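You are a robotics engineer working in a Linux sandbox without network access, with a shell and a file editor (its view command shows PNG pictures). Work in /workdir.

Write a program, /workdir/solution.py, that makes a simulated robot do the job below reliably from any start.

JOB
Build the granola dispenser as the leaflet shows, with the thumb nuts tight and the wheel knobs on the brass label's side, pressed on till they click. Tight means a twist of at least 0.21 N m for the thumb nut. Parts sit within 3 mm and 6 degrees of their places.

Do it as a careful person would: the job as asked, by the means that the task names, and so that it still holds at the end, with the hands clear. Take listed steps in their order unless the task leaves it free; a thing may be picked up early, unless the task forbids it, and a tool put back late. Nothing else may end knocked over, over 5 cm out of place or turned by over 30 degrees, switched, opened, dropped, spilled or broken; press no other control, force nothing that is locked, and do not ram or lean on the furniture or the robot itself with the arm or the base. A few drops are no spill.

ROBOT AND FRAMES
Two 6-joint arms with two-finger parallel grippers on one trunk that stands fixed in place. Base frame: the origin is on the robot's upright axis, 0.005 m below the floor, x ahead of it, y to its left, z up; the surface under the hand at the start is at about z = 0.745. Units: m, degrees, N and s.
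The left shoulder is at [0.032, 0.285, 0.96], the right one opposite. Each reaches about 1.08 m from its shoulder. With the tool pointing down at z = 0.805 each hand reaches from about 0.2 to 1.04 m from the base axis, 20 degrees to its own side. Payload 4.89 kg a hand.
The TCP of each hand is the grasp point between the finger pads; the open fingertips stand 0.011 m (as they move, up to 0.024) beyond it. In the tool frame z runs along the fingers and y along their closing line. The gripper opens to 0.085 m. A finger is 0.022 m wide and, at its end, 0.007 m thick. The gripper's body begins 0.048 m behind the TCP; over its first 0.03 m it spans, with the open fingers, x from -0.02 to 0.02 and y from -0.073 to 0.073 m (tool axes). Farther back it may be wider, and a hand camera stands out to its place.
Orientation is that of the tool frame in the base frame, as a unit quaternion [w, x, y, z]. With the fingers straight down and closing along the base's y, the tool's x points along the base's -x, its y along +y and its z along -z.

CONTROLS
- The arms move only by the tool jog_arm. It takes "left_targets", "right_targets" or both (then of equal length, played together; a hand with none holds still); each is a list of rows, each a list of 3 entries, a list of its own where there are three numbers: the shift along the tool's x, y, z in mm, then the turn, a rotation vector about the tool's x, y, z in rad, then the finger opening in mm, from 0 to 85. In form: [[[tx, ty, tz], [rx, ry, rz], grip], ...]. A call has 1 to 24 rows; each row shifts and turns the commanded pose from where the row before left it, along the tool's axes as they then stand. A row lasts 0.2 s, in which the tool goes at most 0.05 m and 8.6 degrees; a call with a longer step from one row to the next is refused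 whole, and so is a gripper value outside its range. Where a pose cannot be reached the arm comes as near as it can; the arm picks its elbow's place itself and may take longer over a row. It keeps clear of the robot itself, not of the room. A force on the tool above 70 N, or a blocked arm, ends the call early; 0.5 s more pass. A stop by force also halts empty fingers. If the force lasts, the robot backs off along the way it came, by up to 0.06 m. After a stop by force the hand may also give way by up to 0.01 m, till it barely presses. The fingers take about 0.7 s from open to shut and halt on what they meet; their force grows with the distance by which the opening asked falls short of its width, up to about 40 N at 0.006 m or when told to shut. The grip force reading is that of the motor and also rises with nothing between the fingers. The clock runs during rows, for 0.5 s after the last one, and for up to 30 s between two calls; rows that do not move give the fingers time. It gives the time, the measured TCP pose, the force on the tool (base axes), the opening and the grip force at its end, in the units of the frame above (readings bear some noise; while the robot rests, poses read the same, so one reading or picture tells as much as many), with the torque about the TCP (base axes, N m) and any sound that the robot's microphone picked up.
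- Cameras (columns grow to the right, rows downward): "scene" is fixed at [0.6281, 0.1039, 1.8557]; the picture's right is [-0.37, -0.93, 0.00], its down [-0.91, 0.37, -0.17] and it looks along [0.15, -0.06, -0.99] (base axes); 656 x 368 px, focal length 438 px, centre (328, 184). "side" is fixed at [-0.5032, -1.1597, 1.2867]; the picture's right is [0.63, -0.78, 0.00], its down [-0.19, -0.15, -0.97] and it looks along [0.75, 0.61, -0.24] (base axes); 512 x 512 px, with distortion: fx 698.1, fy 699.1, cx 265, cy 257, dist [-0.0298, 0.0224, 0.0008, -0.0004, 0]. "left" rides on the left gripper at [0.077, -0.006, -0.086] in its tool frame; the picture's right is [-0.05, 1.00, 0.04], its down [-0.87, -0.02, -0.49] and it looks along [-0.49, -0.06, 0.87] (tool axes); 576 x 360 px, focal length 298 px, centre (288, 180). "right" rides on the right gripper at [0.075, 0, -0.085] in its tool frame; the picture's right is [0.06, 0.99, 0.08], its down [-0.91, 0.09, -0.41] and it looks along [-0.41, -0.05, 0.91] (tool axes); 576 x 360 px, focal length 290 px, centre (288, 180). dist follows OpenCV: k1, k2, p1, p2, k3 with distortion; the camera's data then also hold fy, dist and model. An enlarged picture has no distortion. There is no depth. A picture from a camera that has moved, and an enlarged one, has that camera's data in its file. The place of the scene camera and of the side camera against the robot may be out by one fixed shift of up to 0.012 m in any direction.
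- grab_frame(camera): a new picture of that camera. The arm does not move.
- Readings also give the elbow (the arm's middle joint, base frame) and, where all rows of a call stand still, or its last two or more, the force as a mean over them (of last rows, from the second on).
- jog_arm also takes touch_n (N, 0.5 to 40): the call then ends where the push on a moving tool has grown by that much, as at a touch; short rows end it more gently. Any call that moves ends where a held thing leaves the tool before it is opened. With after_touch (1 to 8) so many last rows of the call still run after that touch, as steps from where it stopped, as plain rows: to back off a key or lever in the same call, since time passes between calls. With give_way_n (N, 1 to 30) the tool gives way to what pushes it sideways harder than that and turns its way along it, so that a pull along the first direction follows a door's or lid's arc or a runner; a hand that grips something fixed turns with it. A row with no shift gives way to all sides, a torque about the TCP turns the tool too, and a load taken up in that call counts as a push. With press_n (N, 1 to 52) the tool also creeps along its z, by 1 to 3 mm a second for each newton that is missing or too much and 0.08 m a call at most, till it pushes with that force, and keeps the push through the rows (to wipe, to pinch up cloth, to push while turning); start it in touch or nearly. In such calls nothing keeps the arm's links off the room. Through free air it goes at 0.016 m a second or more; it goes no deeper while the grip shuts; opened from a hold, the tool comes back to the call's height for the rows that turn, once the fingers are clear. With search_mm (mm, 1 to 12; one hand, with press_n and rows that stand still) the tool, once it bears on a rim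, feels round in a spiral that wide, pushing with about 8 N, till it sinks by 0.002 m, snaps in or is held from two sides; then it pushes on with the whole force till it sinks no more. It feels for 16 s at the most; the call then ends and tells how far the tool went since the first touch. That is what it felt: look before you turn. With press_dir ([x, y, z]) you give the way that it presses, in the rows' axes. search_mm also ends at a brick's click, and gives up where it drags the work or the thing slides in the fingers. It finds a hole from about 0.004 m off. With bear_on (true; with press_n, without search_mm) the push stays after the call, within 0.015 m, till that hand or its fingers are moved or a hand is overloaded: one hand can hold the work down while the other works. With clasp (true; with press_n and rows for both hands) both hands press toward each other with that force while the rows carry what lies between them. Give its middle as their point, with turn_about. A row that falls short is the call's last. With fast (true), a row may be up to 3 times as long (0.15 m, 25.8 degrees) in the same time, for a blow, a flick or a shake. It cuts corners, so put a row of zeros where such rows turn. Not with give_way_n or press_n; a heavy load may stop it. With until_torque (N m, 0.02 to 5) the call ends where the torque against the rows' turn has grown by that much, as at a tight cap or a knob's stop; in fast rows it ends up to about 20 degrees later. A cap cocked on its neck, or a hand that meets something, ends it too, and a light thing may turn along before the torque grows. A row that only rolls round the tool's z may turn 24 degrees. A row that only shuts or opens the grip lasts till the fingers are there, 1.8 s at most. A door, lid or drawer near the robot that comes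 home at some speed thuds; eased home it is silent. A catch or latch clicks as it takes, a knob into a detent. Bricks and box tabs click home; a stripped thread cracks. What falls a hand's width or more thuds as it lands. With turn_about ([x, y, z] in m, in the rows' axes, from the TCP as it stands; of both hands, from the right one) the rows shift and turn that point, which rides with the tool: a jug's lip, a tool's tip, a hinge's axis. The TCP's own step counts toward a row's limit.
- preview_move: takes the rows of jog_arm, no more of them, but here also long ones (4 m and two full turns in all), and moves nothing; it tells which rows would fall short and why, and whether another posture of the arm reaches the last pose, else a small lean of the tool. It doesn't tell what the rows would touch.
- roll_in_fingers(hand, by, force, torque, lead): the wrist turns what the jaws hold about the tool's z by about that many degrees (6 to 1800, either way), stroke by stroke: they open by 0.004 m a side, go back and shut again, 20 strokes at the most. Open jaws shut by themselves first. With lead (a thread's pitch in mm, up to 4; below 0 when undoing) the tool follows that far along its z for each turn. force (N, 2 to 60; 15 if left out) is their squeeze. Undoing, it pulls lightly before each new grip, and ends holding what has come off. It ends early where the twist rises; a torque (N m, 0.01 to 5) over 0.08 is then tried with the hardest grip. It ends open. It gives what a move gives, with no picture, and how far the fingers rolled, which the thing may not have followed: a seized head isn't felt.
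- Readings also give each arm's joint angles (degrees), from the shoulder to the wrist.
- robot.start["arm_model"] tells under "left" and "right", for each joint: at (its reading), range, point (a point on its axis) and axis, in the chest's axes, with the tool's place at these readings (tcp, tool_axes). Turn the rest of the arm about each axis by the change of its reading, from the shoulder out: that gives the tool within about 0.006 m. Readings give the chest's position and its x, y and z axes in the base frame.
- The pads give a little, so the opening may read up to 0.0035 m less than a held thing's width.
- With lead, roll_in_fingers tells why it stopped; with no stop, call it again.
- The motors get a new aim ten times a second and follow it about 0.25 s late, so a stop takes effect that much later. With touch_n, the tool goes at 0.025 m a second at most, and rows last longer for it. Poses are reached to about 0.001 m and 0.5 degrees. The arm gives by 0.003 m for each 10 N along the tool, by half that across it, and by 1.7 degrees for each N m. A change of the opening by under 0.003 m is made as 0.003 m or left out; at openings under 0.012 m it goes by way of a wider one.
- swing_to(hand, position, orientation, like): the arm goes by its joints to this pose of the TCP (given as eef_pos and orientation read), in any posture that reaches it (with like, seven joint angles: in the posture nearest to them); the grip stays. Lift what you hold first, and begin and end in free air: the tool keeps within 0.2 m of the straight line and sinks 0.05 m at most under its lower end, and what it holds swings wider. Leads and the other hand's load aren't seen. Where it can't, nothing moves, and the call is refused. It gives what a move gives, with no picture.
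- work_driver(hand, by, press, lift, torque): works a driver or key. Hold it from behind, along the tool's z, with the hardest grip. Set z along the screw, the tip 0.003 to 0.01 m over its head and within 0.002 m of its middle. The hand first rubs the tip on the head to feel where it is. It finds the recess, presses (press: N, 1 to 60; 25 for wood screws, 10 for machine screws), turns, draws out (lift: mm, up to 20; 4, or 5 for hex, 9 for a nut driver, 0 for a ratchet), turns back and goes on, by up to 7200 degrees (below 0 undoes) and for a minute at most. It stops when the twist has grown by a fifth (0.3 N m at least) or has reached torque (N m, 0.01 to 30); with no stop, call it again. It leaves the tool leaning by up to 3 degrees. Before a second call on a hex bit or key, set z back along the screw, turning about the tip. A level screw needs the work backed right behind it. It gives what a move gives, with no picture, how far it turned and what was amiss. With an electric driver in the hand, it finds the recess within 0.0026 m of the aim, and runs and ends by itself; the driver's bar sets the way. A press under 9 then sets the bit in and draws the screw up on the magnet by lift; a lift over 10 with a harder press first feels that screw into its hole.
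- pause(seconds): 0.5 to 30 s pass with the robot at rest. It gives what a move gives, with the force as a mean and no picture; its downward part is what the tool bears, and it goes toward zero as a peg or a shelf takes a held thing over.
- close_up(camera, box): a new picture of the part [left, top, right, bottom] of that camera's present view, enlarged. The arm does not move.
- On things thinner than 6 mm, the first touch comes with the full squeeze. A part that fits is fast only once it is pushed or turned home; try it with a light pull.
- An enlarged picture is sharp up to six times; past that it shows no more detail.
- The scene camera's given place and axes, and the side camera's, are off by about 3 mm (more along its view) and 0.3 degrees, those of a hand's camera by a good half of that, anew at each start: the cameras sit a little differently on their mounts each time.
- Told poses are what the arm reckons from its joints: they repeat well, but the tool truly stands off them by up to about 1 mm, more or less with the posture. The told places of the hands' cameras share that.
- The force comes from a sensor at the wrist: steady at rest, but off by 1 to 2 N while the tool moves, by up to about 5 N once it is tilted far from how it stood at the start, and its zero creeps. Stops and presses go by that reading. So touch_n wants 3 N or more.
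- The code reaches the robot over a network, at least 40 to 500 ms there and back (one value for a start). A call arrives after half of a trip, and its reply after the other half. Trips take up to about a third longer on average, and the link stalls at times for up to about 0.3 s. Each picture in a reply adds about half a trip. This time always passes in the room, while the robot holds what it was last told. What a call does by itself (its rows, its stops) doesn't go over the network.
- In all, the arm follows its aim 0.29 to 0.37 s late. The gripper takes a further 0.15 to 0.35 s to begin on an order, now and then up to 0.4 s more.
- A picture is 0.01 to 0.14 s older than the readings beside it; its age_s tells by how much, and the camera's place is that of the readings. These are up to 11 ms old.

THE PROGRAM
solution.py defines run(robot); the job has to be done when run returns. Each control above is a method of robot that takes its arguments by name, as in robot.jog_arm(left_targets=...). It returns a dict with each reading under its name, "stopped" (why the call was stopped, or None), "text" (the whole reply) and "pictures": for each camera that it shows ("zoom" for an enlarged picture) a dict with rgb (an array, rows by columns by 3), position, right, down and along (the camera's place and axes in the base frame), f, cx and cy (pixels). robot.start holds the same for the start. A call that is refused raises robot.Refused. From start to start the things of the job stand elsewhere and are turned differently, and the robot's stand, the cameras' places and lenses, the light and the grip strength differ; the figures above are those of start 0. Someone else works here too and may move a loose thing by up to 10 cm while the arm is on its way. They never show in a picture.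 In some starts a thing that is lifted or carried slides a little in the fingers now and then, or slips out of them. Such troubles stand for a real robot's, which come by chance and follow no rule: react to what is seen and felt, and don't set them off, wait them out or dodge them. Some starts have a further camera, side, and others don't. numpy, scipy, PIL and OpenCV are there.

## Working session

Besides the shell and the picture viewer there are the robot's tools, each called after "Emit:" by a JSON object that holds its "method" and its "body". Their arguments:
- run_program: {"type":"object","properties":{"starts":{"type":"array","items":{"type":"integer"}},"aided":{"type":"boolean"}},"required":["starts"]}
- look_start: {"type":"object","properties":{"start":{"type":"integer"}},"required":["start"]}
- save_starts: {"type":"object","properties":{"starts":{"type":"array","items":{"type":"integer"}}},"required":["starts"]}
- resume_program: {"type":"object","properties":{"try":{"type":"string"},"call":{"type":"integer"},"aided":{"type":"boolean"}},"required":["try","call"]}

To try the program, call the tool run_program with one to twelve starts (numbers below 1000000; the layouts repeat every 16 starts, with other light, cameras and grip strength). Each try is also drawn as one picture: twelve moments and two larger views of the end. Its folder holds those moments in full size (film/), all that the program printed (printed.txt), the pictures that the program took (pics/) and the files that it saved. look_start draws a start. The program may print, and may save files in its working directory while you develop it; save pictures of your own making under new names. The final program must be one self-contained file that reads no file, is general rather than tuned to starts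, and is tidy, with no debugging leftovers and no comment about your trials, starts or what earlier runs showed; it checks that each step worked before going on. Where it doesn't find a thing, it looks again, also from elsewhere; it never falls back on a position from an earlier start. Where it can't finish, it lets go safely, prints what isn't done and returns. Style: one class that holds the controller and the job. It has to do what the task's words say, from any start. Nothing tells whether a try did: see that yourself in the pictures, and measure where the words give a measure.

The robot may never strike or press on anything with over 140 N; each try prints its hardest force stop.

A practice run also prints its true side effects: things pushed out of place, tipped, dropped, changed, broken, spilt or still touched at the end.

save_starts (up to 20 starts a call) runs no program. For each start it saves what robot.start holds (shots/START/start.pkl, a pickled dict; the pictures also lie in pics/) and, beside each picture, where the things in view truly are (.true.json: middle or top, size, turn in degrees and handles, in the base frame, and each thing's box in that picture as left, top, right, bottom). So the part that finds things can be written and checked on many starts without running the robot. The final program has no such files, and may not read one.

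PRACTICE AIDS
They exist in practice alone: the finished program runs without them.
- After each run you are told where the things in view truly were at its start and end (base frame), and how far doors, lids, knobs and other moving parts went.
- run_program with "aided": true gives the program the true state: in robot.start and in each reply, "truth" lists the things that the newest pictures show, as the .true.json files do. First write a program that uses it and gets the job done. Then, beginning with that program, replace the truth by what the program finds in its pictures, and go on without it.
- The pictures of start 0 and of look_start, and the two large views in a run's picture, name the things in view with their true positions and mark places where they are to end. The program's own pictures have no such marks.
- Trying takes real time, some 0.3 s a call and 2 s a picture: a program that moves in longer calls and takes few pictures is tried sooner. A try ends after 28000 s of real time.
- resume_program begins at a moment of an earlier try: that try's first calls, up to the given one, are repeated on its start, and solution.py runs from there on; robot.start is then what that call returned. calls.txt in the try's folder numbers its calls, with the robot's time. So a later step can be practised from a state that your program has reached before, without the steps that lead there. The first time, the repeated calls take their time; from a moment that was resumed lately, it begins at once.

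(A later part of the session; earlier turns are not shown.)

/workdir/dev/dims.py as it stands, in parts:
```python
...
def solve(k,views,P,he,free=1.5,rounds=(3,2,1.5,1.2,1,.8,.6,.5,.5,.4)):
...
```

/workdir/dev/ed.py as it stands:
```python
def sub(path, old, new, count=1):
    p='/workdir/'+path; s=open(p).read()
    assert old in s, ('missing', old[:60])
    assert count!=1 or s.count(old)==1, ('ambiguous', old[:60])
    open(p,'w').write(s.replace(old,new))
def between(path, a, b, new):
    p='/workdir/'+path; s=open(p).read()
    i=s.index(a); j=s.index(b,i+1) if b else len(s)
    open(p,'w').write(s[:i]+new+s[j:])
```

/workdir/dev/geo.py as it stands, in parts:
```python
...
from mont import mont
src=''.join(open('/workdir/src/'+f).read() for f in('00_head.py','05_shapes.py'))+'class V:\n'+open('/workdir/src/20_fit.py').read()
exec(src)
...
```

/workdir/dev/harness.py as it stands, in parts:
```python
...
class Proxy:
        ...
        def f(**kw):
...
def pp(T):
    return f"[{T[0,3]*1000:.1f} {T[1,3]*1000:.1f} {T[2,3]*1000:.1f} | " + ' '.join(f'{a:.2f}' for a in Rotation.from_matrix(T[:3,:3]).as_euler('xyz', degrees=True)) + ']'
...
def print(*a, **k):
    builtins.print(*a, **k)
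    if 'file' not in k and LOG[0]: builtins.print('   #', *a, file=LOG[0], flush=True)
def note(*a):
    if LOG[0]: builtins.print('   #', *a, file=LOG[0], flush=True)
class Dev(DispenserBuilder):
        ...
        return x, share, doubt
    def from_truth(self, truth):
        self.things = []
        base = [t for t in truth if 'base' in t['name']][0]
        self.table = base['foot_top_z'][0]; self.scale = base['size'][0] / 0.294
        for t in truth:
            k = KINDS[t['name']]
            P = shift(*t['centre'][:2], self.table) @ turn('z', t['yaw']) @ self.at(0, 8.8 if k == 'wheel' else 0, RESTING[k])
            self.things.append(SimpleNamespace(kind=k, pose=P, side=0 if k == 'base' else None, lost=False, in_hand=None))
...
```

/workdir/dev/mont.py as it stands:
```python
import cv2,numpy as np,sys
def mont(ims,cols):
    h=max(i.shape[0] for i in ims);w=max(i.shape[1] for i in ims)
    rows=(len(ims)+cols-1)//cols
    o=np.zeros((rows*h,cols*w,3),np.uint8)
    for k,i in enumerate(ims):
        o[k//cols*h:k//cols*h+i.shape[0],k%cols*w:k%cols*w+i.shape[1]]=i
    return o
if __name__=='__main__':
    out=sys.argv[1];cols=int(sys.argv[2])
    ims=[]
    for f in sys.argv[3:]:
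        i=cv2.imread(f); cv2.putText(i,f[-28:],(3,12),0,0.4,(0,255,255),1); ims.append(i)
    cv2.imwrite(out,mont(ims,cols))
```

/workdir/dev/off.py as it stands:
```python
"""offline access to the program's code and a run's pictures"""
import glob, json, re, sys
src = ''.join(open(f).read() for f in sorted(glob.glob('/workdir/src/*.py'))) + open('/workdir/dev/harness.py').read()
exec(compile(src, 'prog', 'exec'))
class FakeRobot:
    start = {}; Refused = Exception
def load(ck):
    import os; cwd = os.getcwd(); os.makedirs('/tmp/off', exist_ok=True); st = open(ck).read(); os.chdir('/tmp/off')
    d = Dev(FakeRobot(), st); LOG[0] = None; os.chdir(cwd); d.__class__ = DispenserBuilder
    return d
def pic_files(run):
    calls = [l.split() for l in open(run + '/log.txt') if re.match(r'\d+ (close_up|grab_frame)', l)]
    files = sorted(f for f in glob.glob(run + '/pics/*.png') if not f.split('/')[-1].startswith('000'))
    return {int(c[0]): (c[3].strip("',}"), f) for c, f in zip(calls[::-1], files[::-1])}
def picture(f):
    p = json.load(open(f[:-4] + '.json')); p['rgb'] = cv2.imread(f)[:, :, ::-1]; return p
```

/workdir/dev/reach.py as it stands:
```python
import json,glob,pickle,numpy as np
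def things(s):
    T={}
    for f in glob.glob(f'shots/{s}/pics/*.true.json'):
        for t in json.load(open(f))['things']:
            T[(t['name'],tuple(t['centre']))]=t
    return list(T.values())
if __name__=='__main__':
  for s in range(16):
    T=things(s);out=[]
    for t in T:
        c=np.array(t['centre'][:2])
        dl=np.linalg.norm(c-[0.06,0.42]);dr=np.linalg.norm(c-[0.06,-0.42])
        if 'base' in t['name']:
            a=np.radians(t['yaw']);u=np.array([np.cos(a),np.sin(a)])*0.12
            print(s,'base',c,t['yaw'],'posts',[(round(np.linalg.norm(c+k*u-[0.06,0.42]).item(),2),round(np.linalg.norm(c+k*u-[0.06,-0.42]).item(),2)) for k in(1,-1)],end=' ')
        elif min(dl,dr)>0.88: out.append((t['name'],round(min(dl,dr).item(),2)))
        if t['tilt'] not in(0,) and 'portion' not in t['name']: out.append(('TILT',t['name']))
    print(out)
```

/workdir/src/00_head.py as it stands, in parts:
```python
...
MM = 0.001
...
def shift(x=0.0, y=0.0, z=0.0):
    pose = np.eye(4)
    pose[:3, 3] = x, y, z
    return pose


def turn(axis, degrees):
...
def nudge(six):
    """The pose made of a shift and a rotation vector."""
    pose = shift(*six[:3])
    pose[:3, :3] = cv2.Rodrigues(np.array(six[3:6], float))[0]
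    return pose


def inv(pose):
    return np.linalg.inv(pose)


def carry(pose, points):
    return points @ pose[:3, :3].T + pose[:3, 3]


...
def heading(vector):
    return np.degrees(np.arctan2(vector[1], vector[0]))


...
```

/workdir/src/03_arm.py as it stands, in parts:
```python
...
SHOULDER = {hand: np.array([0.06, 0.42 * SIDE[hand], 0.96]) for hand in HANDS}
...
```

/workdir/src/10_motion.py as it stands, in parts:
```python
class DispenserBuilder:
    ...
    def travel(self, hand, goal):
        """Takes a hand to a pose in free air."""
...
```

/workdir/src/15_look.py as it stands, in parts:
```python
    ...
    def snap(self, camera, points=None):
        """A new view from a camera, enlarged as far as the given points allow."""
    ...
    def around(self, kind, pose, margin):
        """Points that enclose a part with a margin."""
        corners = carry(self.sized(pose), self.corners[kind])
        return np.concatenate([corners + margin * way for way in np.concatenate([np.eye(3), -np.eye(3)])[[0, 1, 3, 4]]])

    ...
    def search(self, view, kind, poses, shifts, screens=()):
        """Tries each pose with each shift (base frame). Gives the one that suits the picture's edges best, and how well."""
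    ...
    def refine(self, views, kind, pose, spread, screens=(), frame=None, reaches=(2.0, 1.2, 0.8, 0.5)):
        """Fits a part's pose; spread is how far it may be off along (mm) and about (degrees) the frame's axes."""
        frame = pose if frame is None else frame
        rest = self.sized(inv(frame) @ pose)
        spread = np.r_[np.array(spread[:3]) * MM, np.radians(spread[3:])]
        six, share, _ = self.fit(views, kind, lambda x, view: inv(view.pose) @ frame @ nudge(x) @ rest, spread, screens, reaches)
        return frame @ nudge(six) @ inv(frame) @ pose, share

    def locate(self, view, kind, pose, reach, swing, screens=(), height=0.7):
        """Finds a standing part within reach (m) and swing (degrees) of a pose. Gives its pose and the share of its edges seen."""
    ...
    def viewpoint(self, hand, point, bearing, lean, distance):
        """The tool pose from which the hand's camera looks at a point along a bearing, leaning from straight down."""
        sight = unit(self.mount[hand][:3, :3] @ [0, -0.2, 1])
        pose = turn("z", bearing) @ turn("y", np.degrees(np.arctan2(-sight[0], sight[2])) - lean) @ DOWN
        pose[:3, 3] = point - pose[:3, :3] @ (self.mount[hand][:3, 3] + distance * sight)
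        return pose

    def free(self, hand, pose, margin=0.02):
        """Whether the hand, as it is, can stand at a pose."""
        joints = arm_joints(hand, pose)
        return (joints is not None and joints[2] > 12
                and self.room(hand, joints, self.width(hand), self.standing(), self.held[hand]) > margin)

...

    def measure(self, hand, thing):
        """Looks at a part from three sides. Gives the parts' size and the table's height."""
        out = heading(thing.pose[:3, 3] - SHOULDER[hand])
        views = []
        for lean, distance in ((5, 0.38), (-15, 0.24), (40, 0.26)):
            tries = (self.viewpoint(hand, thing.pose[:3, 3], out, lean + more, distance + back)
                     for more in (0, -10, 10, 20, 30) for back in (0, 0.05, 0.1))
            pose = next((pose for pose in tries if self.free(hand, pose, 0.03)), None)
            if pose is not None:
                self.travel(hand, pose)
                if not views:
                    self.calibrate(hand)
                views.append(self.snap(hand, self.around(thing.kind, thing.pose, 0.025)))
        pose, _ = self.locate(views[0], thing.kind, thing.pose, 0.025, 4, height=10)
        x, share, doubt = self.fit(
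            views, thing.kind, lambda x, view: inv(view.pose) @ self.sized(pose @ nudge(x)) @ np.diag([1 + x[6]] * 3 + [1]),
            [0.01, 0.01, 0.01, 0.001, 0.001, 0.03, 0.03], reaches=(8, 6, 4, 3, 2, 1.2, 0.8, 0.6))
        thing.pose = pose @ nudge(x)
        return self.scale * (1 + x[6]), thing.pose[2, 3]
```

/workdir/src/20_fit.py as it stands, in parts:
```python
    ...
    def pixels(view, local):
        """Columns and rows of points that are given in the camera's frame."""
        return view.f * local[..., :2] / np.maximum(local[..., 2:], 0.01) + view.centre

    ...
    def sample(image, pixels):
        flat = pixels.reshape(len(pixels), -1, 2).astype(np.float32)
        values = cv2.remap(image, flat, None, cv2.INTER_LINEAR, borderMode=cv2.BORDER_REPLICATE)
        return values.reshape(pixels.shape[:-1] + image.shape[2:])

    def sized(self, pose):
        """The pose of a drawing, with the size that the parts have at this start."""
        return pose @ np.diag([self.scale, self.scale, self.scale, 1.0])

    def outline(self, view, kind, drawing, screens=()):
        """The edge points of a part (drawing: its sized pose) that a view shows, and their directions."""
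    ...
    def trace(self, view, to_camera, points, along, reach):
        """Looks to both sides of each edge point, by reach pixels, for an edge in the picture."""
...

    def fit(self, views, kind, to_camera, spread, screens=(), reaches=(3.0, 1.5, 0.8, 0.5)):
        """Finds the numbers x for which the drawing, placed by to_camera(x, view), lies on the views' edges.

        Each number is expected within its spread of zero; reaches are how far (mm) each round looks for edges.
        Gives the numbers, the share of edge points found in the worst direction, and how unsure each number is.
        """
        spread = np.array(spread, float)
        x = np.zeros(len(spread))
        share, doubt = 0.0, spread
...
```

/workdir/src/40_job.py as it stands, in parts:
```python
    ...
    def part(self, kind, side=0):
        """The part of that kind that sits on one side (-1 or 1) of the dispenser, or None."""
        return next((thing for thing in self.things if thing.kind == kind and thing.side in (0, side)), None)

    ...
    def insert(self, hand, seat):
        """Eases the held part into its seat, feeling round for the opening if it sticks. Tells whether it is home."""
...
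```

View /tmp/o.png

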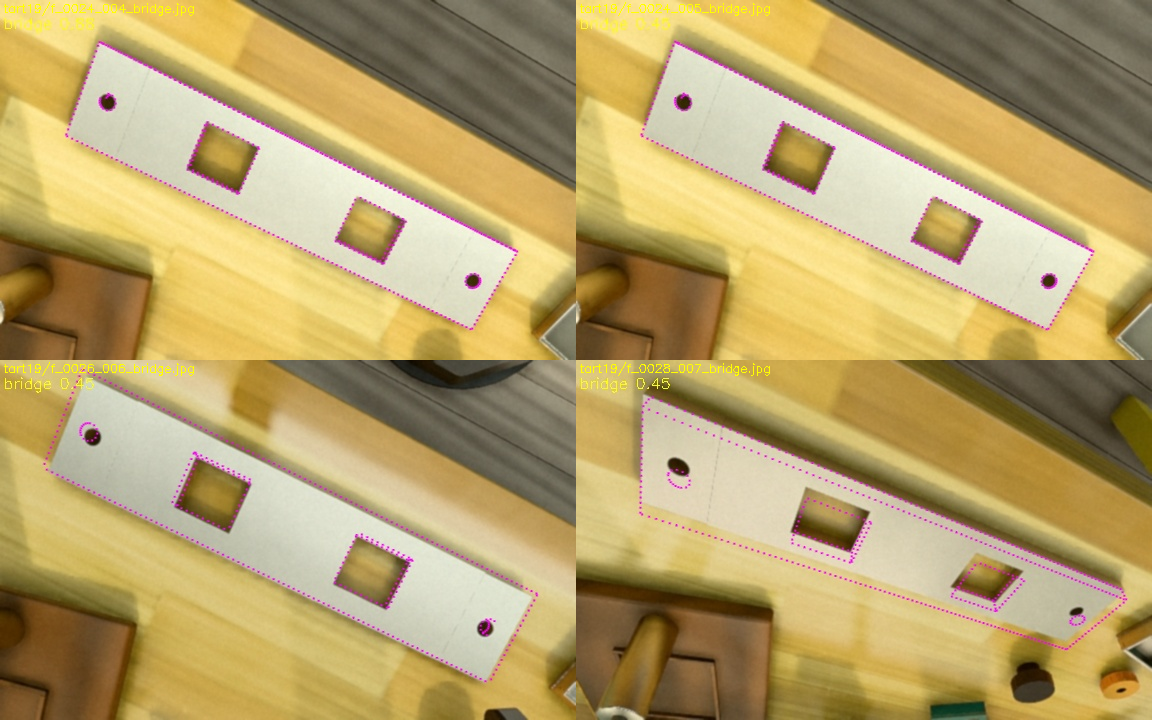

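```bash
cd /workdir && python3 - <<'EOF'
import sys; sys.path.insert(0,'dev')
from ed import *
between('src/15_look.py','    def measure(self',None,'''    def gauge(self, views, thing):
        """Fits a part's pose and size to views from several sides. Gives them and the share of its edges seen."""
        first, _ = self.locate(views[0], thing.kind, thing.pose, 0.025, 4, height=10)
        first, _ = self.refine(views[:1], thing.kind, first, (3, 3, 10, 0.05, 0.05, 1), reaches=(5, 3, 2, 1))
        eye, fits = views[0].pose[:3, 3], []
        for grown in np.arange(-0.06, 0.061, 0.01):
            pose = shift(*grown * (first[:3, 3] - eye)) @ first
            x, share = self.fit(
                views, thing.kind, lambda x: self.sized(pose @ nudge(x)) @ np.diag([1 + grown + x[6]] * 3 + [1]),
                (0.005, 0.005, 0.005, 0.001, 0.001, 0.02, 0.01), reaches=(3, 2, 1.2, 0.8, 0.6))
            fits.append((pose @ nudge(x), self.scale * (1 + grown + x[6]), share))
        return max(fits, key=lambda fit: fit[2])

    def measure(self, hand, thing):
        """Learns the parts' size and the table's height by looking at a part from three sides."""
        out = heading(thing.pose[:3, 3] - SHOULDER[hand])
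        views = []
        for lean, distance in ((5, 0.38), (-15, 0.24), (40, 0.26)):
            tries = (self.viewpoint(hand, thing.pose[:3, 3], out, lean + more, distance + back)
                     for more in (0, -10, 10, 20, 30) for back in (0, 0.05, 0.1))
            pose = next((pose for pose in tries if self.free(hand, pose, 0.03)), None)
            if pose is not None:
                self.travel(hand, pose)
                views.append(self.snap(hand, self.around(thing.kind, thing.pose, 0.025)))
        pose, scale, share = self.gauge(views, thing)
        thing.lost = len(views) < 2 or share < 0.6
        if thing.lost:
            raise RuntimeError(f"the {thing.kind} couldn't be measured")
        thing.pose, self.scale, self.table = pose, scale, pose[2, 3]
''')
sub('src/15_look.py','''six, share, _ = self.fit(views, kind, lambda x, view: inv(view.pose) @ frame @ nudge(x) @ rest, spread, screens, reaches)''','''six, share = self.fit(views, kind, lambda x: frame @ nudge(x) @ rest, spread, screens, reaches)''')
between('src/20_fit.py','    def fit(self',None,'''    def fit(self, views, kind, place, spread, screens=(), reaches=(3.0, 1.5, 0.8, 0.5)):
        """Finds the numbers x for which the drawing, at the sized pose place(x), lies on the views' edges.

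        Each number is expected within its spread of zero; reaches are how far (mm) each round looks for edges.
        Gives the numbers and the share of edge points found, in the direction where that is least.
        """
        spread = np.array(spread, float)
        x, share = np.zeros(len(spread)), 0.0
        for reach in reaches:
            traced = []
            for view in views:
                to_camera = inv(view.pose) @ place(x * spread)
                points, along = self.outline(view, kind, place(x * spread), screens)
                if len(points) > 8:
                    span = max(1.5, reach * MM * view.f / np.median(carry(to_camera, points)[:, 2]))
                    traced.append((view, points, *self.trace(view, to_camera, points, along, span), np.full(len(points), span)))
            if not traced:
                break
            normals, weight, span = (np.concatenate([row[i] for row in traced]) for i in (3, 4, 5))

            def misses(values):
                pose = place(values * spread)
                return np.concatenate([((self.pixels(view, carry(inv(view.pose) @ pose, points)) - found) * normal).sum(1)
                                       for view, points, found, normal, _, _ in traced])

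            miss = misses(x)
            slopes = np.stack([(misses(x + 1e-3 * step) - miss) / 1e-3 for step in np.eye(len(x))], 1)
            for _ in range(6):
                trust = 0.25 * weight / (1 + (4 * miss / span) ** 2) ** 2
                step = np.linalg.solve(slopes.T @ (slopes * trust[:, None]) + np.eye(len(x)), -slopes.T @ (trust * miss) - x)
                x, miss = x + step, miss + slopes @ step
            met = normals[(weight > 0) & (np.abs(miss) < np.maximum(1.0, 0.7 * span))]
            share = np.linalg.eigvals(np.linalg.solve(normals.T @ normals + np.eye(2), met.T @ met)).real.min()
        return x * spread, share
''')
between('dev/harness.py','    def fit(self','    def from_truth','''    def fit(self, views, kind, place, spread, screens=(), reaches=(3.0, 1.5, 0.8, 0.5)):
        x, share = super().fit(views, kind, place, spread, screens, reaches)
        if len(views) > 1 or not hasattr(views[0], 'n'): return x, share
        for v in views:
            T = inv(v.pose) @ place(x); im = np.clip(v.image[:, :, ::-1], 0, 255).astype(np.uint8).copy()
            p, a = self.outline(v, kind, v.pose @ T, screens)
            for u in self.pixels(v, carry(T, p))[::2]: cv2.circle(im, tuple((u * 16).astype(int).tolist()), 8, (255, 0, 255), -1, cv2.LINE_AA, 4)
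            cv2.putText(im, f'{kind} {share:.2f}', (3, 28), 0, 0.5, (0, 255, 255), 1)
            self.nfit += 1
            cv2.imwrite(f'f_{v.n:04d}_{self.nfit:03d}_{kind}.jpg', im)
        note('fit', kind, [v.n for v in views], 'share %.2f' % share, pp(place(x)))
        return x, share
''')
EOF
cat > dev/g1.py <<'EOF'
exec(open('/workdir/dev/off.py').read())
for run in sorted(glob.glob('runs/021_*')):
    d=load(glob.glob(run+'/ck*')[0]); F=pic_files(run)
    ns=eval(re.search(r'fit bridge (\[\d+,.*?\])',open(run+'/log.txt').read()).group(1))
    views=[d.view(F[n][0],picture(F[n][1])) for n in ns]
    d.from_truth(pickle.load(open(run+'/survey.pkl','rb'))['truth'])
    b=[t for t in d.things if t.kind=='bridge'][0]; true=b.pose.copy(); s=d.scale
    b.pose[2,3]=0.74; d.scale=0.967; t=time.time()
    pose,sc,share=d.gauge(views,b)
    print(run,'%.4f %.2f'%(sc-s,share),pp(inv(true)@pose),round(time.time()-t,1))
EOF
python3 dev/g1.py
```

```text
Traceback (most recent call last):
  File "/workdir/dev/g1.py", line 6, in <module>
    d.from_truth(pickle.load(open(run+'/survey.pkl','rb'))['truth'])
    ^^^^^^^^^^^^
AttributeError: 'DispenserBuilder' object has no attribute 'from_truth'
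```

```bash
cd /workdir && cat >> dev/off.py <<'EOF'
def survey(run):
    S = pickle.load(open(run + '/survey.pkl', 'rb')); d = load(sorted(glob.glob(run + '/ck*'))[0]); d.from_truth(S['truth'])
    V = {k: SimpleNamespace(**dict(v, image=cv2.imdecode(v['image'], 1).astype(np.float32))) for k, v in S['views'].items()}
    return d, V
def bgr(im): return np.clip(im[:, :, ::-1], 0, 255).astype(np.uint8).copy()
sys.path.insert(0, '/workdir/dev')
from mont import mont
EOF
python3 - <<'EOF'
exec(open('/workdir/dev/off.py').read())
ims=[]
for run in sorted(glob.glob('runs/021_*')):
    d,V=survey(run); base=d.part('base')
    for k in (0,1):
        if f'face{k}' not in V: ims.append(np.zeros((180,400,3),np.uint8)); continue
        v=V[f'face{k}']; face=base.pose@turn('z',180*k)
        G=np.array([[(x,-69.7,z) for x in np.arange(-80,80,0.4)] for z in np.arange(43,-29,-0.4)])*MM
        im=bgr(d.sample(v.image,d.pixels(v,carry(inv(v.pose)@d.sized(face),G))))
        cv2.putText(im,run[-7:],(3,15),0,0.5,(0,255,255),1); ims.append(im)
cv2.imwrite('/tmp/o.png',mont(ims,4))
EOF
```

```text
Traceback (most recent call last):
  File "<stdin>", line 4, in <module>
  File "<string>", line 18, in survey
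AttributeError: 'DispenserBuilder' object has no attribute 'from_truth'
```

View /tmp/o.png

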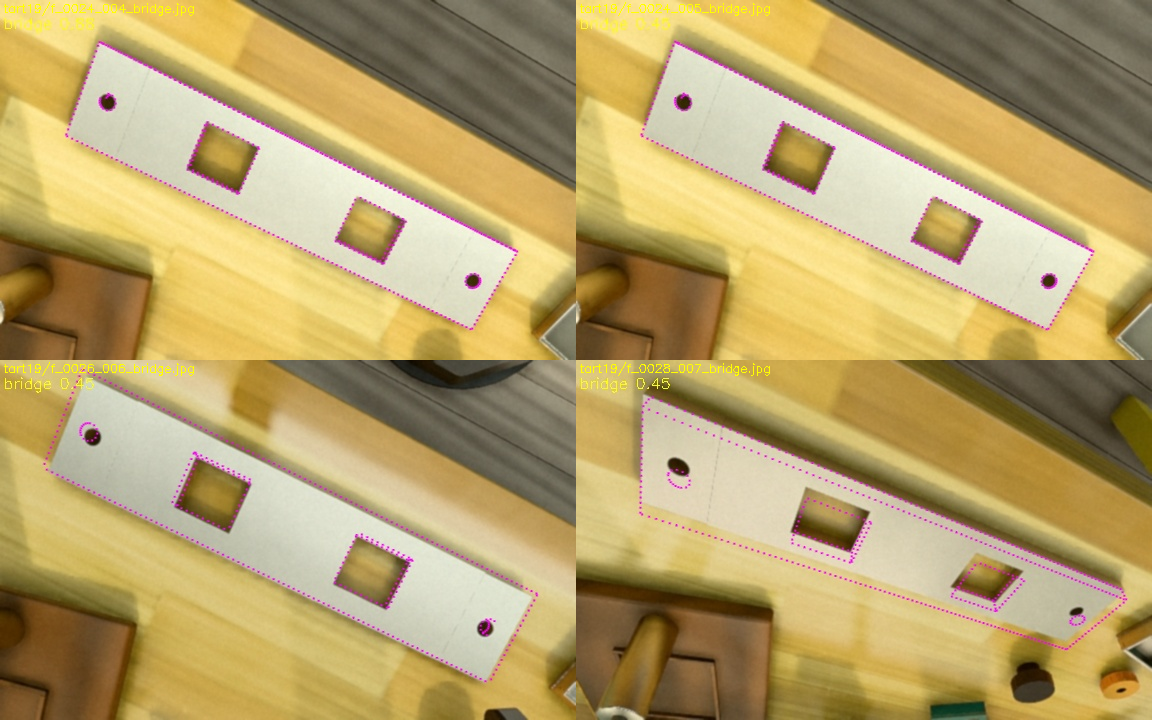

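```bash
cd /workdir && echo "DispenserBuilder.from_truth = Dev.from_truth" >> dev/off.py; python3 dev/g1.py
cat > dev/g2.py <<'EOF'
exec(open('/workdir/dev/off.py').read())
ims=[]
for run in sorted(glob.glob('runs/021_*')):
    d,V=survey(run); base=d.part('base')
    for k in (0,1):
        if f'face{k}' not in V: ims.append(np.zeros((120,320,3),np.uint8)); continue
        v=V[f'face{k}']; face=base.pose@turn('z',180*k)
        G=np.array([[(x,-69.7,z) for x in np.arange(-80,80,0.5)] for z in np.arange(37,-23,-0.5)])*MM
        im=bgr(d.sample(v.image,d.pixels(v,carry(inv(v.pose)@d.sized(face),G))))
        cv2.putText(im,run[-7:],(3,15),0,0.5,(0,255,255),1); ims.append(im)
cv2.imwrite('/tmp/o.png',mont(ims,4))
EOF
python3 dev/g2.py
```

```text
runs/021_start0 0.0044 0.67 [-0.6 0.1 0.3 | 0.01 -0.01 -0.30] 1.8
runs/021_start1 -0.0000 0.69 [-2.3 0.0 -1.1 | -0.00 0.02 -0.05] 1.8
runs/021_start10 -0.0002 0.90 [1.5 -0.3 -0.6 | 0.00 -0.01 -0.15] 1.7
runs/021_start13 -0.0019 0.88 [-0.7 0.1 0.2 | 0.01 0.01 -0.29] 1.8
runs/021_start19 -0.0019 0.93 [-0.0 -0.3 0.4 | 0.00 -0.00 -0.37] 1.9
runs/021_start2 0.0029 0.83 [-0.4 1.1 -0.2 | 0.01 -0.00 -0.58] 1.7
runs/021_start30 -0.0012 0.84 [-0.6 0.3 -0.8 | 0.01 0.01 0.47] 2.0
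runs/021_start5 -0.0009 0.89 [0.3 -0.3 -0.1 | 0.01 -0.01 0.26] 1.8
runs/021_start6 -0.0001 0.91 [0.7 0.5 -0.6 | 0.02 -0.02 -0.14] 2.0
runs/021_start7 0.0012 0.92 [0.9 -0.7 -1.3 | 0.01 0.01 -0.15] 1.8
runs/021_start8 -0.0011 0.92 [0.9 1.3 0.7 | -0.00 -0.00 0.26] 1.8
runs/021_start9 0.0008 0.84 [-0.7 -0.3 0.1 | 0.01 0.01 -0.22] 1.9
```

View /tmp/o.png

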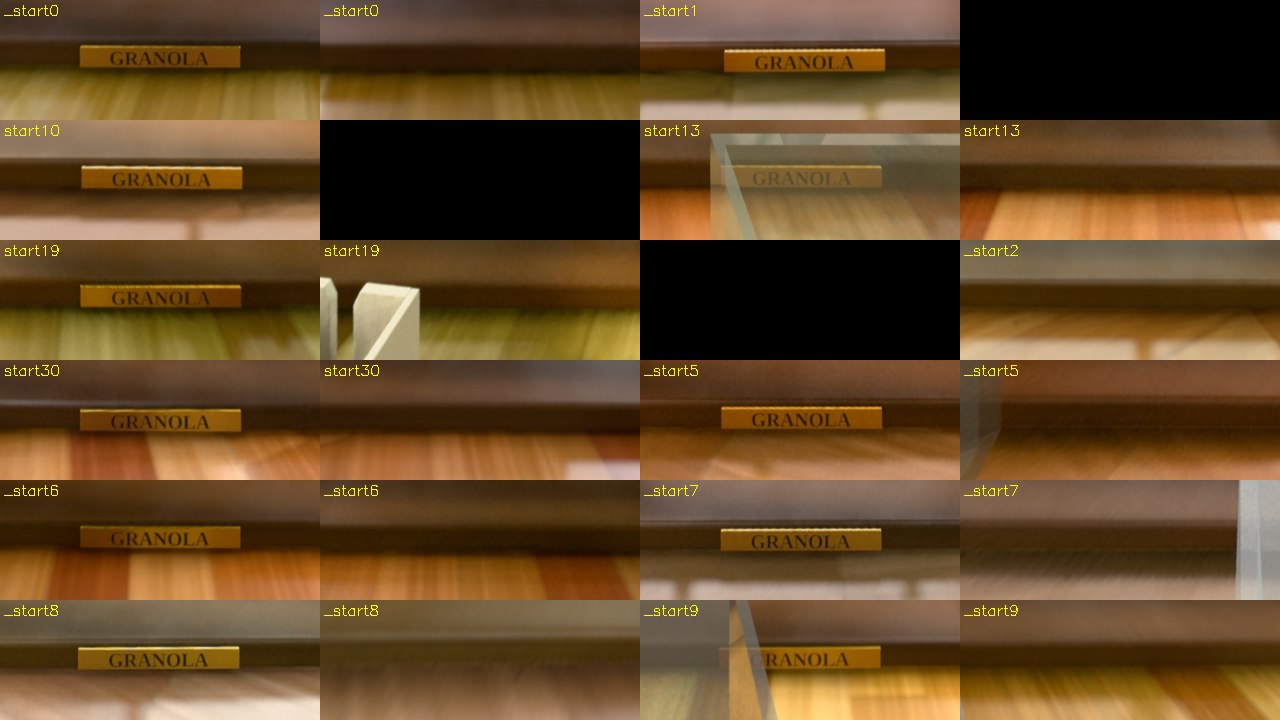

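```bash
cd /workdir && cat >> src/25_survey.py <<'EOF'

    def flatten(self, view, frame, size, step):
        """The view as it falls on a frame's x-y plane, around its origin: columns along x, rows along y."""
        lens = np.array([[view.f, 0, view.centre[0]], [0, view.f, view.centre[1]], [0, 0, 1]])
        plane = (inv(view.pose) @ frame @ shift(-size[0] / 2, -size[1] / 2))[:3, [0, 1, 3]] * [step, step, 1]
        return cv2.warpPerspective(view.image, lens @ plane, (round(size[0] / step), round(size[1] / step)),
                                   flags=cv2.WARP_INVERSE_MAP | cv2.INTER_LINEAR, borderMode=cv2.BORDER_REPLICATE)
EOF
python3 - <<'EOF'
exec(open('/workdir/dev/off.py').read())
ims=[]
for s,c in ((19,'scene'),(30,'scene'),(10,'left')):
    d,V=survey(f'runs/021_start{s}')
    ims.append(bgr(d.flatten(V[c],shift(0.85,0,d.table)@turn('z',90),(1.7,0.7),0.0013))[::-1,::-1][:,::-1])
cv2.imwrite('/tmp/o.png',mont(ims,1))
EOF
```

```text
(no output)
```

View /tmp/o.png

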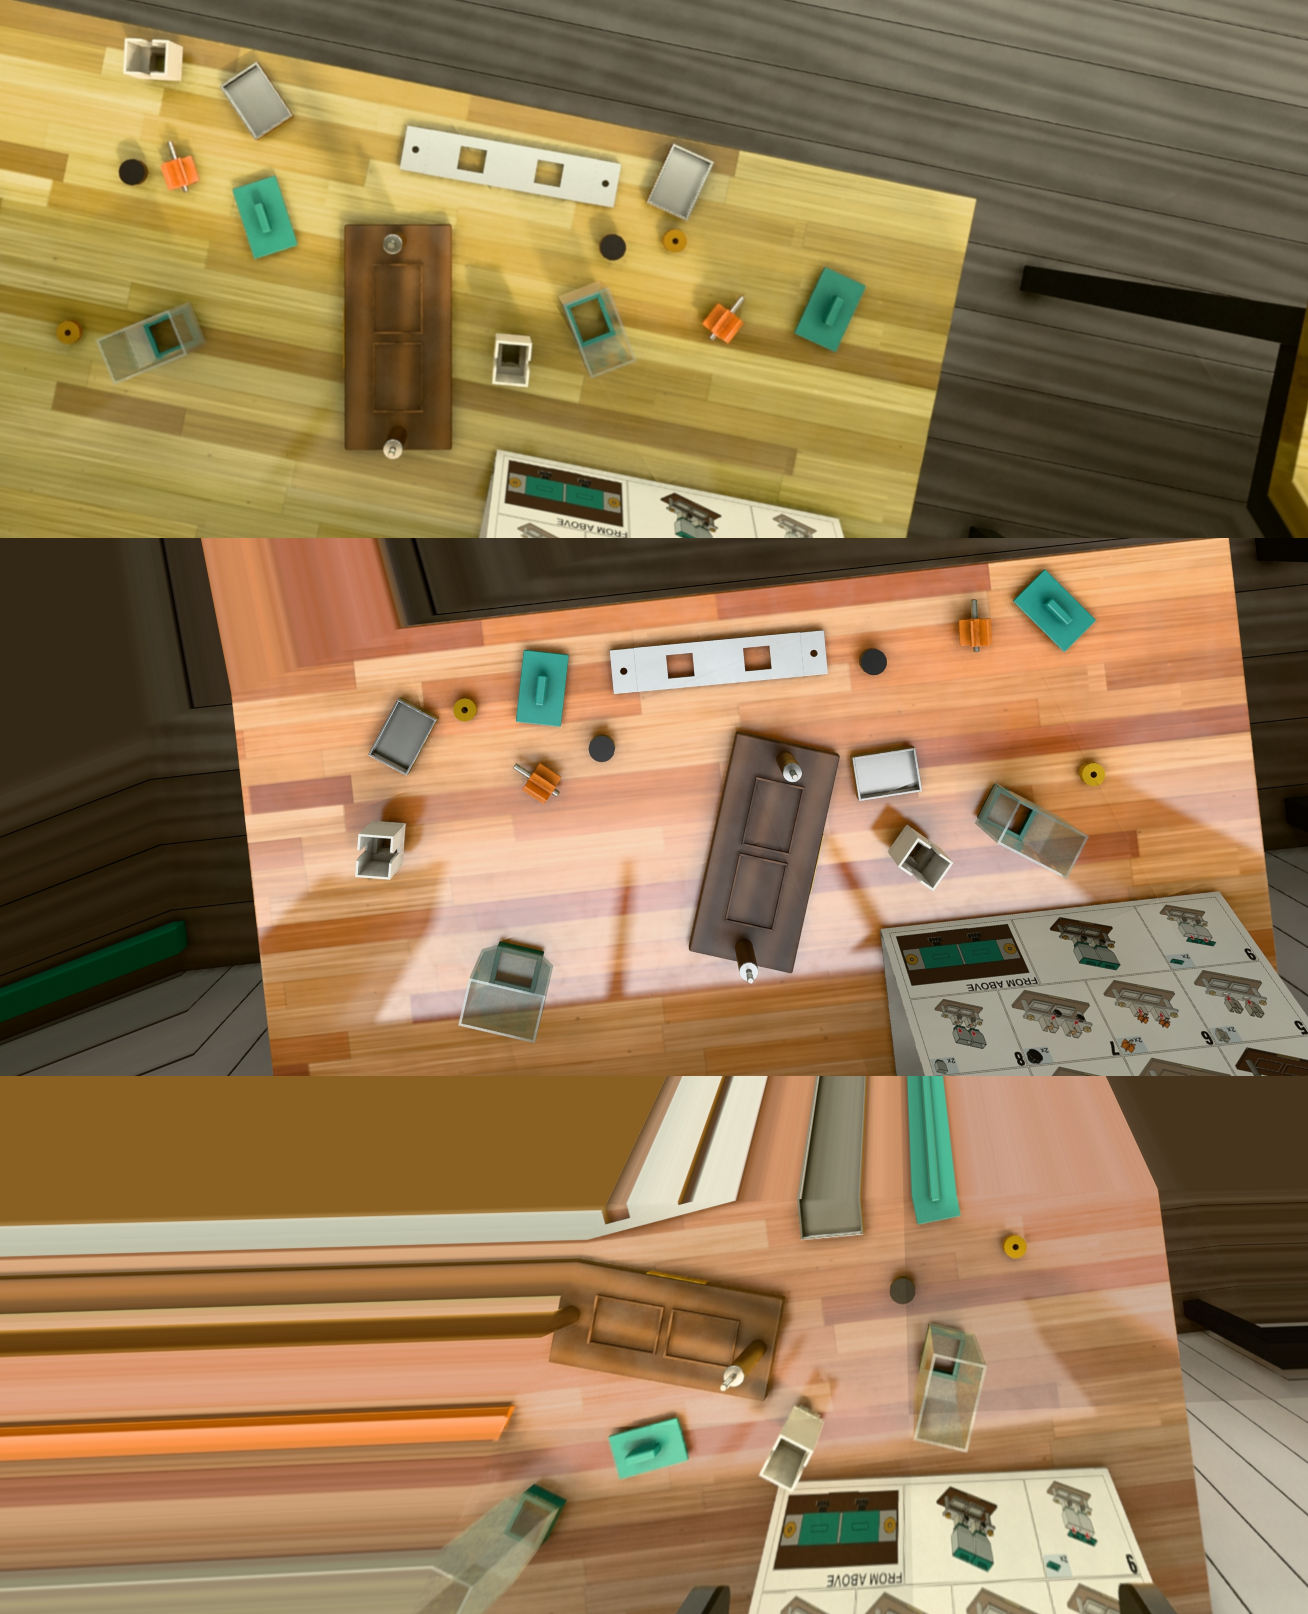

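```bash
cd /workdir && python3 - <<'EOF'
import sys; sys.path.insert(0,'dev')
from ed import *
between('src/25_survey.py','    def flatten(self',None,'''    @staticmethod
    def flatten(view, frame, size, step):
        """The view as it falls on a frame's x-y plane, with columns along x and rows along y; NaN where it ends."""
        lens = np.array([[view.f, 0, view.centre[0]], [0, view.f, view.centre[1]], [0, 0, 1]])
        plane = (inv(view.pose) @ frame)[:3, [0, 1, 3]] * [step, step, 1]
        return cv2.warpPerspective(view.image, lens @ plane, (round(size[0] / step), round(size[1] / step)),
                                   flags=cv2.WARP_INVERSE_MAP | cv2.INTER_LINEAR, borderValue=(np.nan,) * 3)

    def border(self, view, middle, size, length, swing):
        """Finds where the wood ends, going along a frame's y, on a line of some length. Gives a frame at that line's middle."""
        step, found = 3 * MM, []
        for angle in np.arange(-swing, swing + 0.1, 0.5):
            corner = middle @ turn("z", angle) @ shift(-size[0] / 2, -size[1] / 2)
            image = self.flatten(view, corner, size, step)
            warmth = (image[..., 0] - image[..., 2]) / (image.sum(2) + 200)
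            fall = np.nan_to_num(np.clip(warmth[:-2] - warmth[2:], -0.05, 0.05))
            score = cv2.blur(fall, (int(length / step), 1), borderType=cv2.BORDER_CONSTANT)
            row, column = np.unravel_index(score.argmax(), score.shape)
            found.append((score.max(), corner @ shift(column * step, (row + 1) * step)))
        note('border', max(f[0] for f in found))
        return max(found, key=lambda one: one[0])[1]
''')
EOF
cat > dev/g3.py <<'EOF'
exec(open('/workdir/dev/off.py').read())
from reach import things
d,V=survey('runs/021_start0'); d.lens_error['scene']=np.eye(4)
SC=[]
def note(*a): SC.append(round(float(a[1]),3))
ims=[]
for s in range(40):
    v=d.view('scene',picture(f'shots/{s}/pics/000_scene.png')); SC.clear()
    d.table=[t for t in things(s) if 'base' in t['name']][0]['foot_top_z'][0]
    front=d.border(v,shift(0.6,0,d.table)@turn('z',90),(1.8,0.4),1.2,25)
    left=d.border(v,front@shift(0.6,-0.3)@turn('z',-90),(0.6,0.8),0.6,0)
    right=d.border(v,front@shift(-0.6,-0.3)@turn('z',90),(0.6,0.8),0.6,0)
    l,r=(inv(front)@left)[0,3],(inv(front)@right)[0,3]
    c=front@shift(l)
    foot=d.border(v,c@shift(-0.35,-0.45)@turn('z',180),(0.8,0.3),0.43,10)
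    P=carry(inv(c),np.array([t['centre'] for t in things(s)]))
    print(s,'%.1f'%heading(front[:3,0]),'w %.3f'%(l-r),pp(inv(c)@foot),SC,P.min(0)[:2],P.max(0)[:2])
EOF
python3 dev/g3.py
```

```text
0 76.0 w 1.315 [-396.2 -481.2 0.0 | 0.00 0.00 -178.50] [0.042, 0.049, 0.038, 0.049] [-1.09 -0.46] [-0.2  -0.06]
1 84.5 w 1.315 [-511.4 -503.5 0.0 | 0.00 0.00 -177.00] [0.034, 0.044, 0.017, 0.013] [-1.12 -0.45] [-0.2  -0.07]
2 102.0 w 1.315 [-258.5 -468.6 0.0 | 0.00 0.00 -178.50] [0.025, 0.048, 0.026, 0.038] [-1.15 -0.38] [-0.2  -0.05]
3 77.5 w 1.330 [-307.0 -450.0 0.0 | 0.00 0.00 180.00] [0.043, 0.042, 0.047, 0.046] [-1.13 -0.41] [-0.17 -0.04]
4 84.5 w 1.315 [-349.1 -408.0 0.0 | 0.00 0.00 176.00] [0.03, 0.03, 0.034, 0.042] [-1.04 -0.42] [-0.24 -0.03]
5 99.5 w 1.249 [-281.1 -475.3 0.0 | 0.00 0.00 -176.00] [0.032, 0.019, 0.044, 0.048] [-1.03 -0.42] [-0.08 -0.04]
6 91.0 w 1.327 [-271.0 -444.7 0.0 | 0.00 0.00 179.50] [0.044, 0.031, 0.047, 0.049] [-1.19 -0.48] [-0.16 -0.06]
7 104.5 w 1.318 [-340.0 -453.1 0.0 | 0.00 0.00 179.50] [0.035, 0.022, 0.041, 0.042] [-1.05 -0.45] [-0.18 -0.08]
8 85.0 w 1.315 [-265.8 -461.9 0.0 | 0.00 0.00 174.00] [0.028, 0.018, 0.024, 0.035] [-1.1  -0.42] [-0.34 -0.05]
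9 103.0 w 1.321 [-319.7 -489.5 0.0 | 0.00 0.00 179.00] [0.041, 0.042, 0.046, 0.048] [-1.16 -0.39] [-0.19 -0.04]
10 97.5 w 1.327 [-326.4 -467.1 0.0 | 0.00 0.00 175.00] [0.028, 0.02, 0.016, 0.05] [-1.06 -0.45] [-0.2  -0.07]
11 110.0 w 1.288 [-275.2 -411.4 0.0 | 0.00 0.00 170.00] [0.017, 0.007, 0.006, 0.049] [-1.05 -0.27] [-0.18  0.14]
12 85.5 w 0.973 [-211.0 -552.0 0.0 | 0.00 0.00 180.00] [0.03, 0.013, 0.014, 0.033] [-0.83 -0.45] [ 0.18 -0.06]
13 103.0 w 1.315 [-323.3 -472.7 0.0 | 0.00 0.00 176.50] [0.021, 0.042, 0.045, 0.05] [-1.15 -0.42] [-0.22 -0.08]
14 96.0 w 1.306 [-283.0 -456.0 0.0 | 0.00 0.00 180.00] [0.041, 0.041, 0.034, 0.036] [-1.13 -0.46] [-0.22 -0.07]
15 81.5 w 1.321 [-273.9 -444.7 0.0 | 0.00 0.00 -171.50] [0.027, 0.022, 0.039, 0.044] [-1.21 -0.48] [-0.23 -0.06]
16 75.5 w 1.258 [-411.0 -487.6 0.0 | 0.00 0.00 -178.50] [0.042, 0.034, 0.018, 0.04] [-1.11 -0.46] [-0.21 -0.07]
17 84.0 w 1.321 [-366.4 -437.7 0.0 | 0.00 0.00 -170.00] [0.043, 0.041, 0.045, 0.015] [-1.12 -0.45] [-0.2  -0.08]
18 102.0 w 1.327 [-258.4 -464.8 0.0 | 0.00 0.00 -178.00] [0.027, 0.036, 0.022, 0.038] [-1.16 -0.35] [-0.22 -0.03]
19 78.5 w 1.321 [-310.0 -447.0 0.0 | 0.00 0.00 180.00] [0.043, 0.032, 0.038, 0.048] [-1.13 -0.41] [-0.16 -0.05]
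20 85.5 w 1.309 [-360.8 -415.8 0.0 | 0.00 0.00 174.50] [0.031, 0.022, 0.025, 0.042] [-1.06 -0.43] [-0.26 -0.03]
21 99.5 w 1.318 [-350.7 -468.1 0.0 | 0.00 0.00 -176.00] [0.036, 0.019, 0.038, 0.048] [-1.11 -0.41] [-0.16 -0.03]
22 91.0 w 1.327 [-274.1 -437.3 0.0 | 0.00 0.00 -179.50] [0.023, 0.017, 0.03, 0.047] [-1.19 -0.49] [-0.16 -0.07]
23 104.5 w 1.318 [-322.0 -447.5 0.0 | 0.00 0.00 179.00] [0.038, 0.048, 0.038, 0.05] [-1.03 -0.45] [-0.17 -0.08]
24 86.0 w 1.309 [-254.6 -468.6 0.0 | 0.00 0.00 172.50] [0.026, 0.02, 0.042, 0.041] [-1.09 -0.42] [-0.32 -0.05]
25 102.5 w 1.315 [-313.0 -480.0 0.0 | 0.00 0.00 180.00] [0.035, 0.025, 0.036, 0.028] [-1.17 -0.39] [-0.2  -0.05]
26 97.5 w 1.171 [-187.7 -465.8 0.0 | 0.00 0.00 175.50] [0.031, 0.019, 0.024, 0.028] [-0.92 -0.46] [-0.06 -0.07]
27 98.5 w 1.321 [-252.5 -475.3 0.0 | 0.00 0.00 -179.00] [0.03, 0.034, 0.018, 0.037] [-1.07 -0.43] [-0.18 -0.04]
28 85.5 w 1.306 [-291.5 -476.0 0.0 | 0.00 0.00 -179.00] [0.047, 0.033, 0.027, 0.042] [-1.18 -0.46] [-0.17 -0.07]
29 103.5 w 1.321 [-311.5 -484.7 0.0 | 0.00 0.00 177.50] [0.041, 0.016, 0.029, 0.03] [-1.15 -0.42] [-0.22 -0.08]
30 96.5 w 1.309 [-540.0 -545.4 0.0 | 0.00 0.00 -177.50] [0.038, 0.014, 0.018, 0.027] [-1.12 -0.46] [-0.21 -0.08]
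31 81.0 w 1.318 [-278.2 -436.2 0.0 | 0.00 0.00 -171.50] [0.019, 0.013, 0.025, 0.035] [-1.21 -0.46] [-0.23 -0.04]
32 75.5 w 1.318 [-393.1 -484.1 0.0 | 0.00 0.00 -178.50] [0.032, 0.047, 0.021, 0.029] [-1.1  -0.46] [-0.21 -0.07]
33 84.5 w 1.264 [-505.6 -507.8 0.0 | 0.00 0.00 -177.50] [0.04, 0.042, 0.016, 0.016] [-1.12 -0.46] [-0.2  -0.08]
34 102.0 w 1.315 [-249.6 -462.4 0.0 | 0.00 0.00 -178.50] [0.032, 0.012, 0.04, 0.047] [-1.15 -0.36] [-0.21 -0.03]
35 78.0 w 1.315 [-307.0 -450.0 0.0 | 0.00 0.00 180.00] [0.026, 0.043, 0.041, 0.05] [-1.12 -0.42] [-0.17 -0.05]
36 84.5 w 1.321 [-366.8 -403.7 0.0 | 0.00 0.00 176.00] [0.05, 0.049, 0.027, 0.042] [-1.05 -0.44] [-0.25 -0.04]
37 99.0 w 1.315 [-344.4 -470.6 0.0 | 0.00 0.00 -175.50] [0.03, 0.029, 0.038, 0.031] [-1.11 -0.42] [-0.16 -0.04]
38 91.0 w 1.321 [-271.0 -435.0 0.0 | 0.00 0.00 180.00] [0.031, 0.034, 0.027, 0.048] [-1.18 -0.47] [-0.15 -0.05]
39 105.0 w 1.312 [-325.0 -453.2 0.0 | 0.00 0.00 179.50] [0.029, 0.038, 0.046, 0.046] [-1.04 -0.44] [-0.18 -0.07]
```

```bash
cd /workdir && ls shots/{1,12,14,15,6,2}/pics/*side.png; python3 - <<'EOF'
exec(open('/workdir/dev/off.py').read())
ims=[]
for s in (1,14,15):
    ims.append(cv2.imread(f'shots/{s}/pics/000_scene.png')); i=cv2.imread(f'shots/{s}/pics/000_side.png'); ims.append(i if i is not None else ims[-1]*0)
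cv2.imwrite('/tmp/o.png',mont([i[:400] for i in ims],2))
EOF
```

```text
shots/1/pics/000_side.png
shots/12/pics/000_side.png
shots/14/pics/000_side.png
shots/15/pics/000_side.png
shots/2/pics/000_side.png
shots/6/pics/000_side.png
```

View /tmp/o.png

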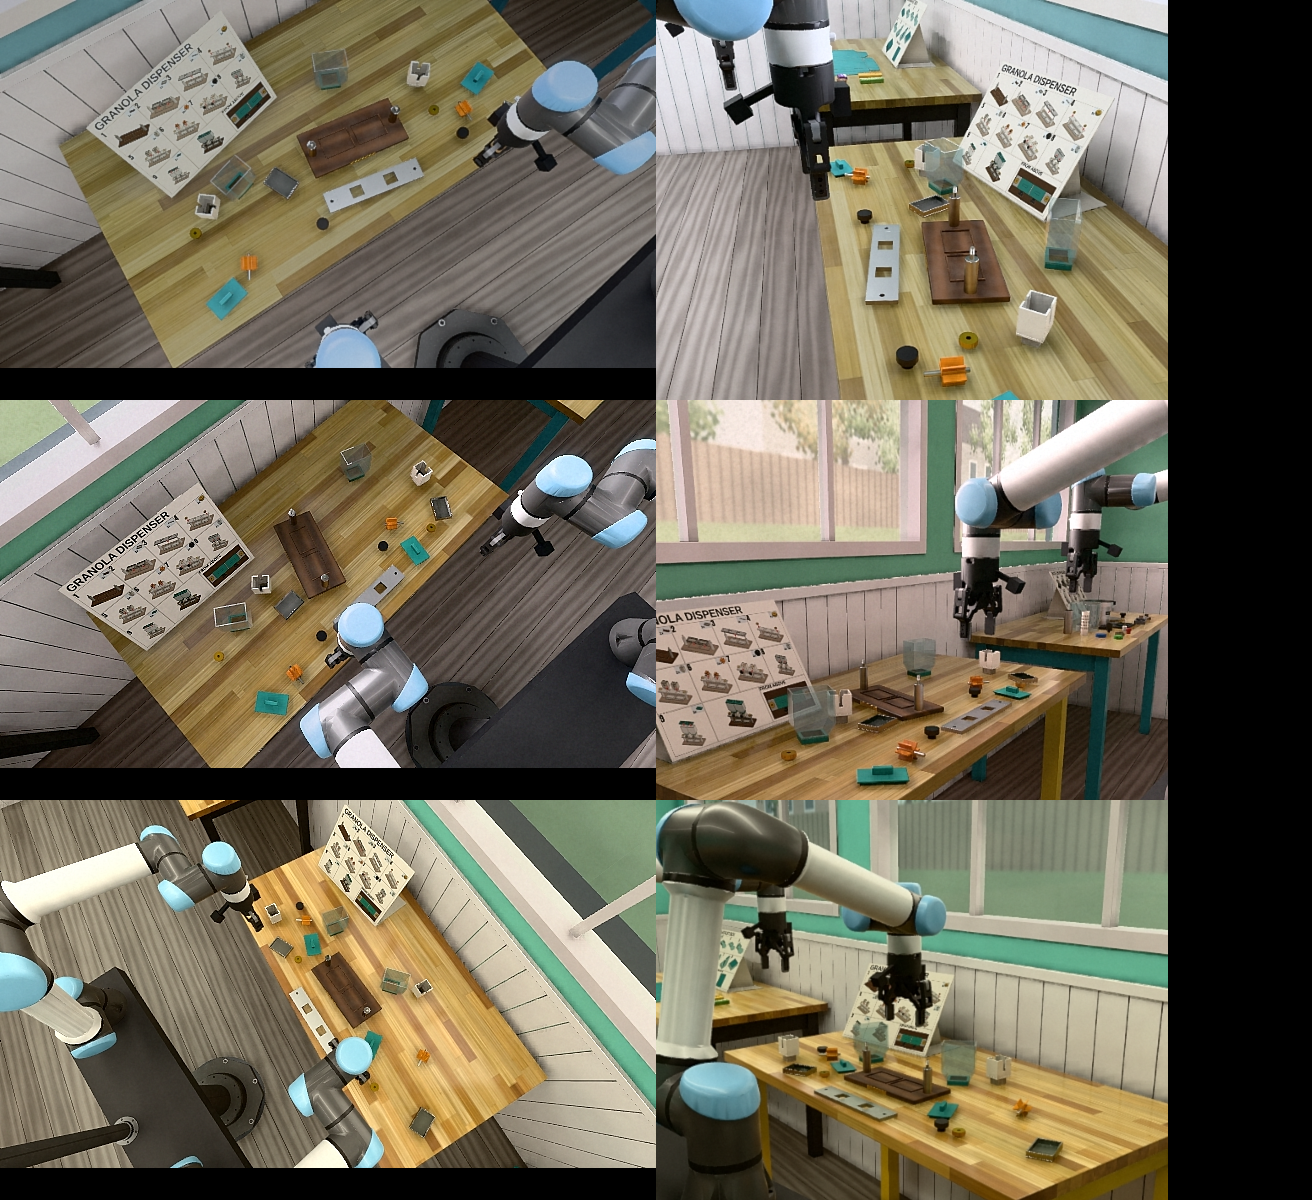

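```bash
cd /workdir && python3 - <<'EOF'
exec(open('/workdir/dev/off.py').read())
from reach import things
from scipy.optimize import least_squares
d,V=survey('runs/021_start0')
for s,uv in ((1,[(166,198),(277,96),(86,128),(223,12)]),(14,[(139,251),(254,157),(58,189),(196,85)]),(15,[(319,59),(382,125),(345,7),(415,73)])):
    v=d.view('scene',picture(f'shots/{s}/pics/000_scene.png'))
    b=[t for t in things(s) if 'base' in t['name']][0]; z=b['foot_top_z'][0]
    def F(x): return shift(x[0],x[1],z)@turn('z',x[2])@turn('y',x[3])
    def res(x):
        P=np.array([(0,x[4]/2,0),(0,-x[4]/2,0),(0,x[4]/2,x[5]),(0,-x[4]/2,x[5])])
        return (d.pixels(v,carry(inv(v.pose)@F(x),P))-uv).ravel()
    r=least_squares(res,[1.1,.3,0,20,.45,.35]); print(s,np.round(r.x,3).tolist(),np.abs(r.fun).max(),b['size'][0]/.294)
    if s==1: x1=r.x; F1=F(r.x)
d,V=survey('runs/021_start1')
im=d.flatten(V['scene'],F1@shift(0,0.25,0.4)@np.array([[0,0,1,0],[-1,0,0,0],[0,-1,0,0],[0,0,0,1.]]),(0.5,0.42),0.0005)
cv2.imwrite('/tmp/o.png',bgr(np.nan_to_num(im)*1.5))
EOF
```

```text
1 [1.089, 0.247, 7.287, 33.363, 0.42, 0.277] 1.000106927548984 0.9795918367346939
14 [0.994, 0.533, 5.167, 40.707, 0.458, 0.289] 1.0722398622166907 0.9829931972789115
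15 [1.111, 0.26, 0.718, 31.507, 0.412, 0.253] 2.0984811894965674 1.0
```

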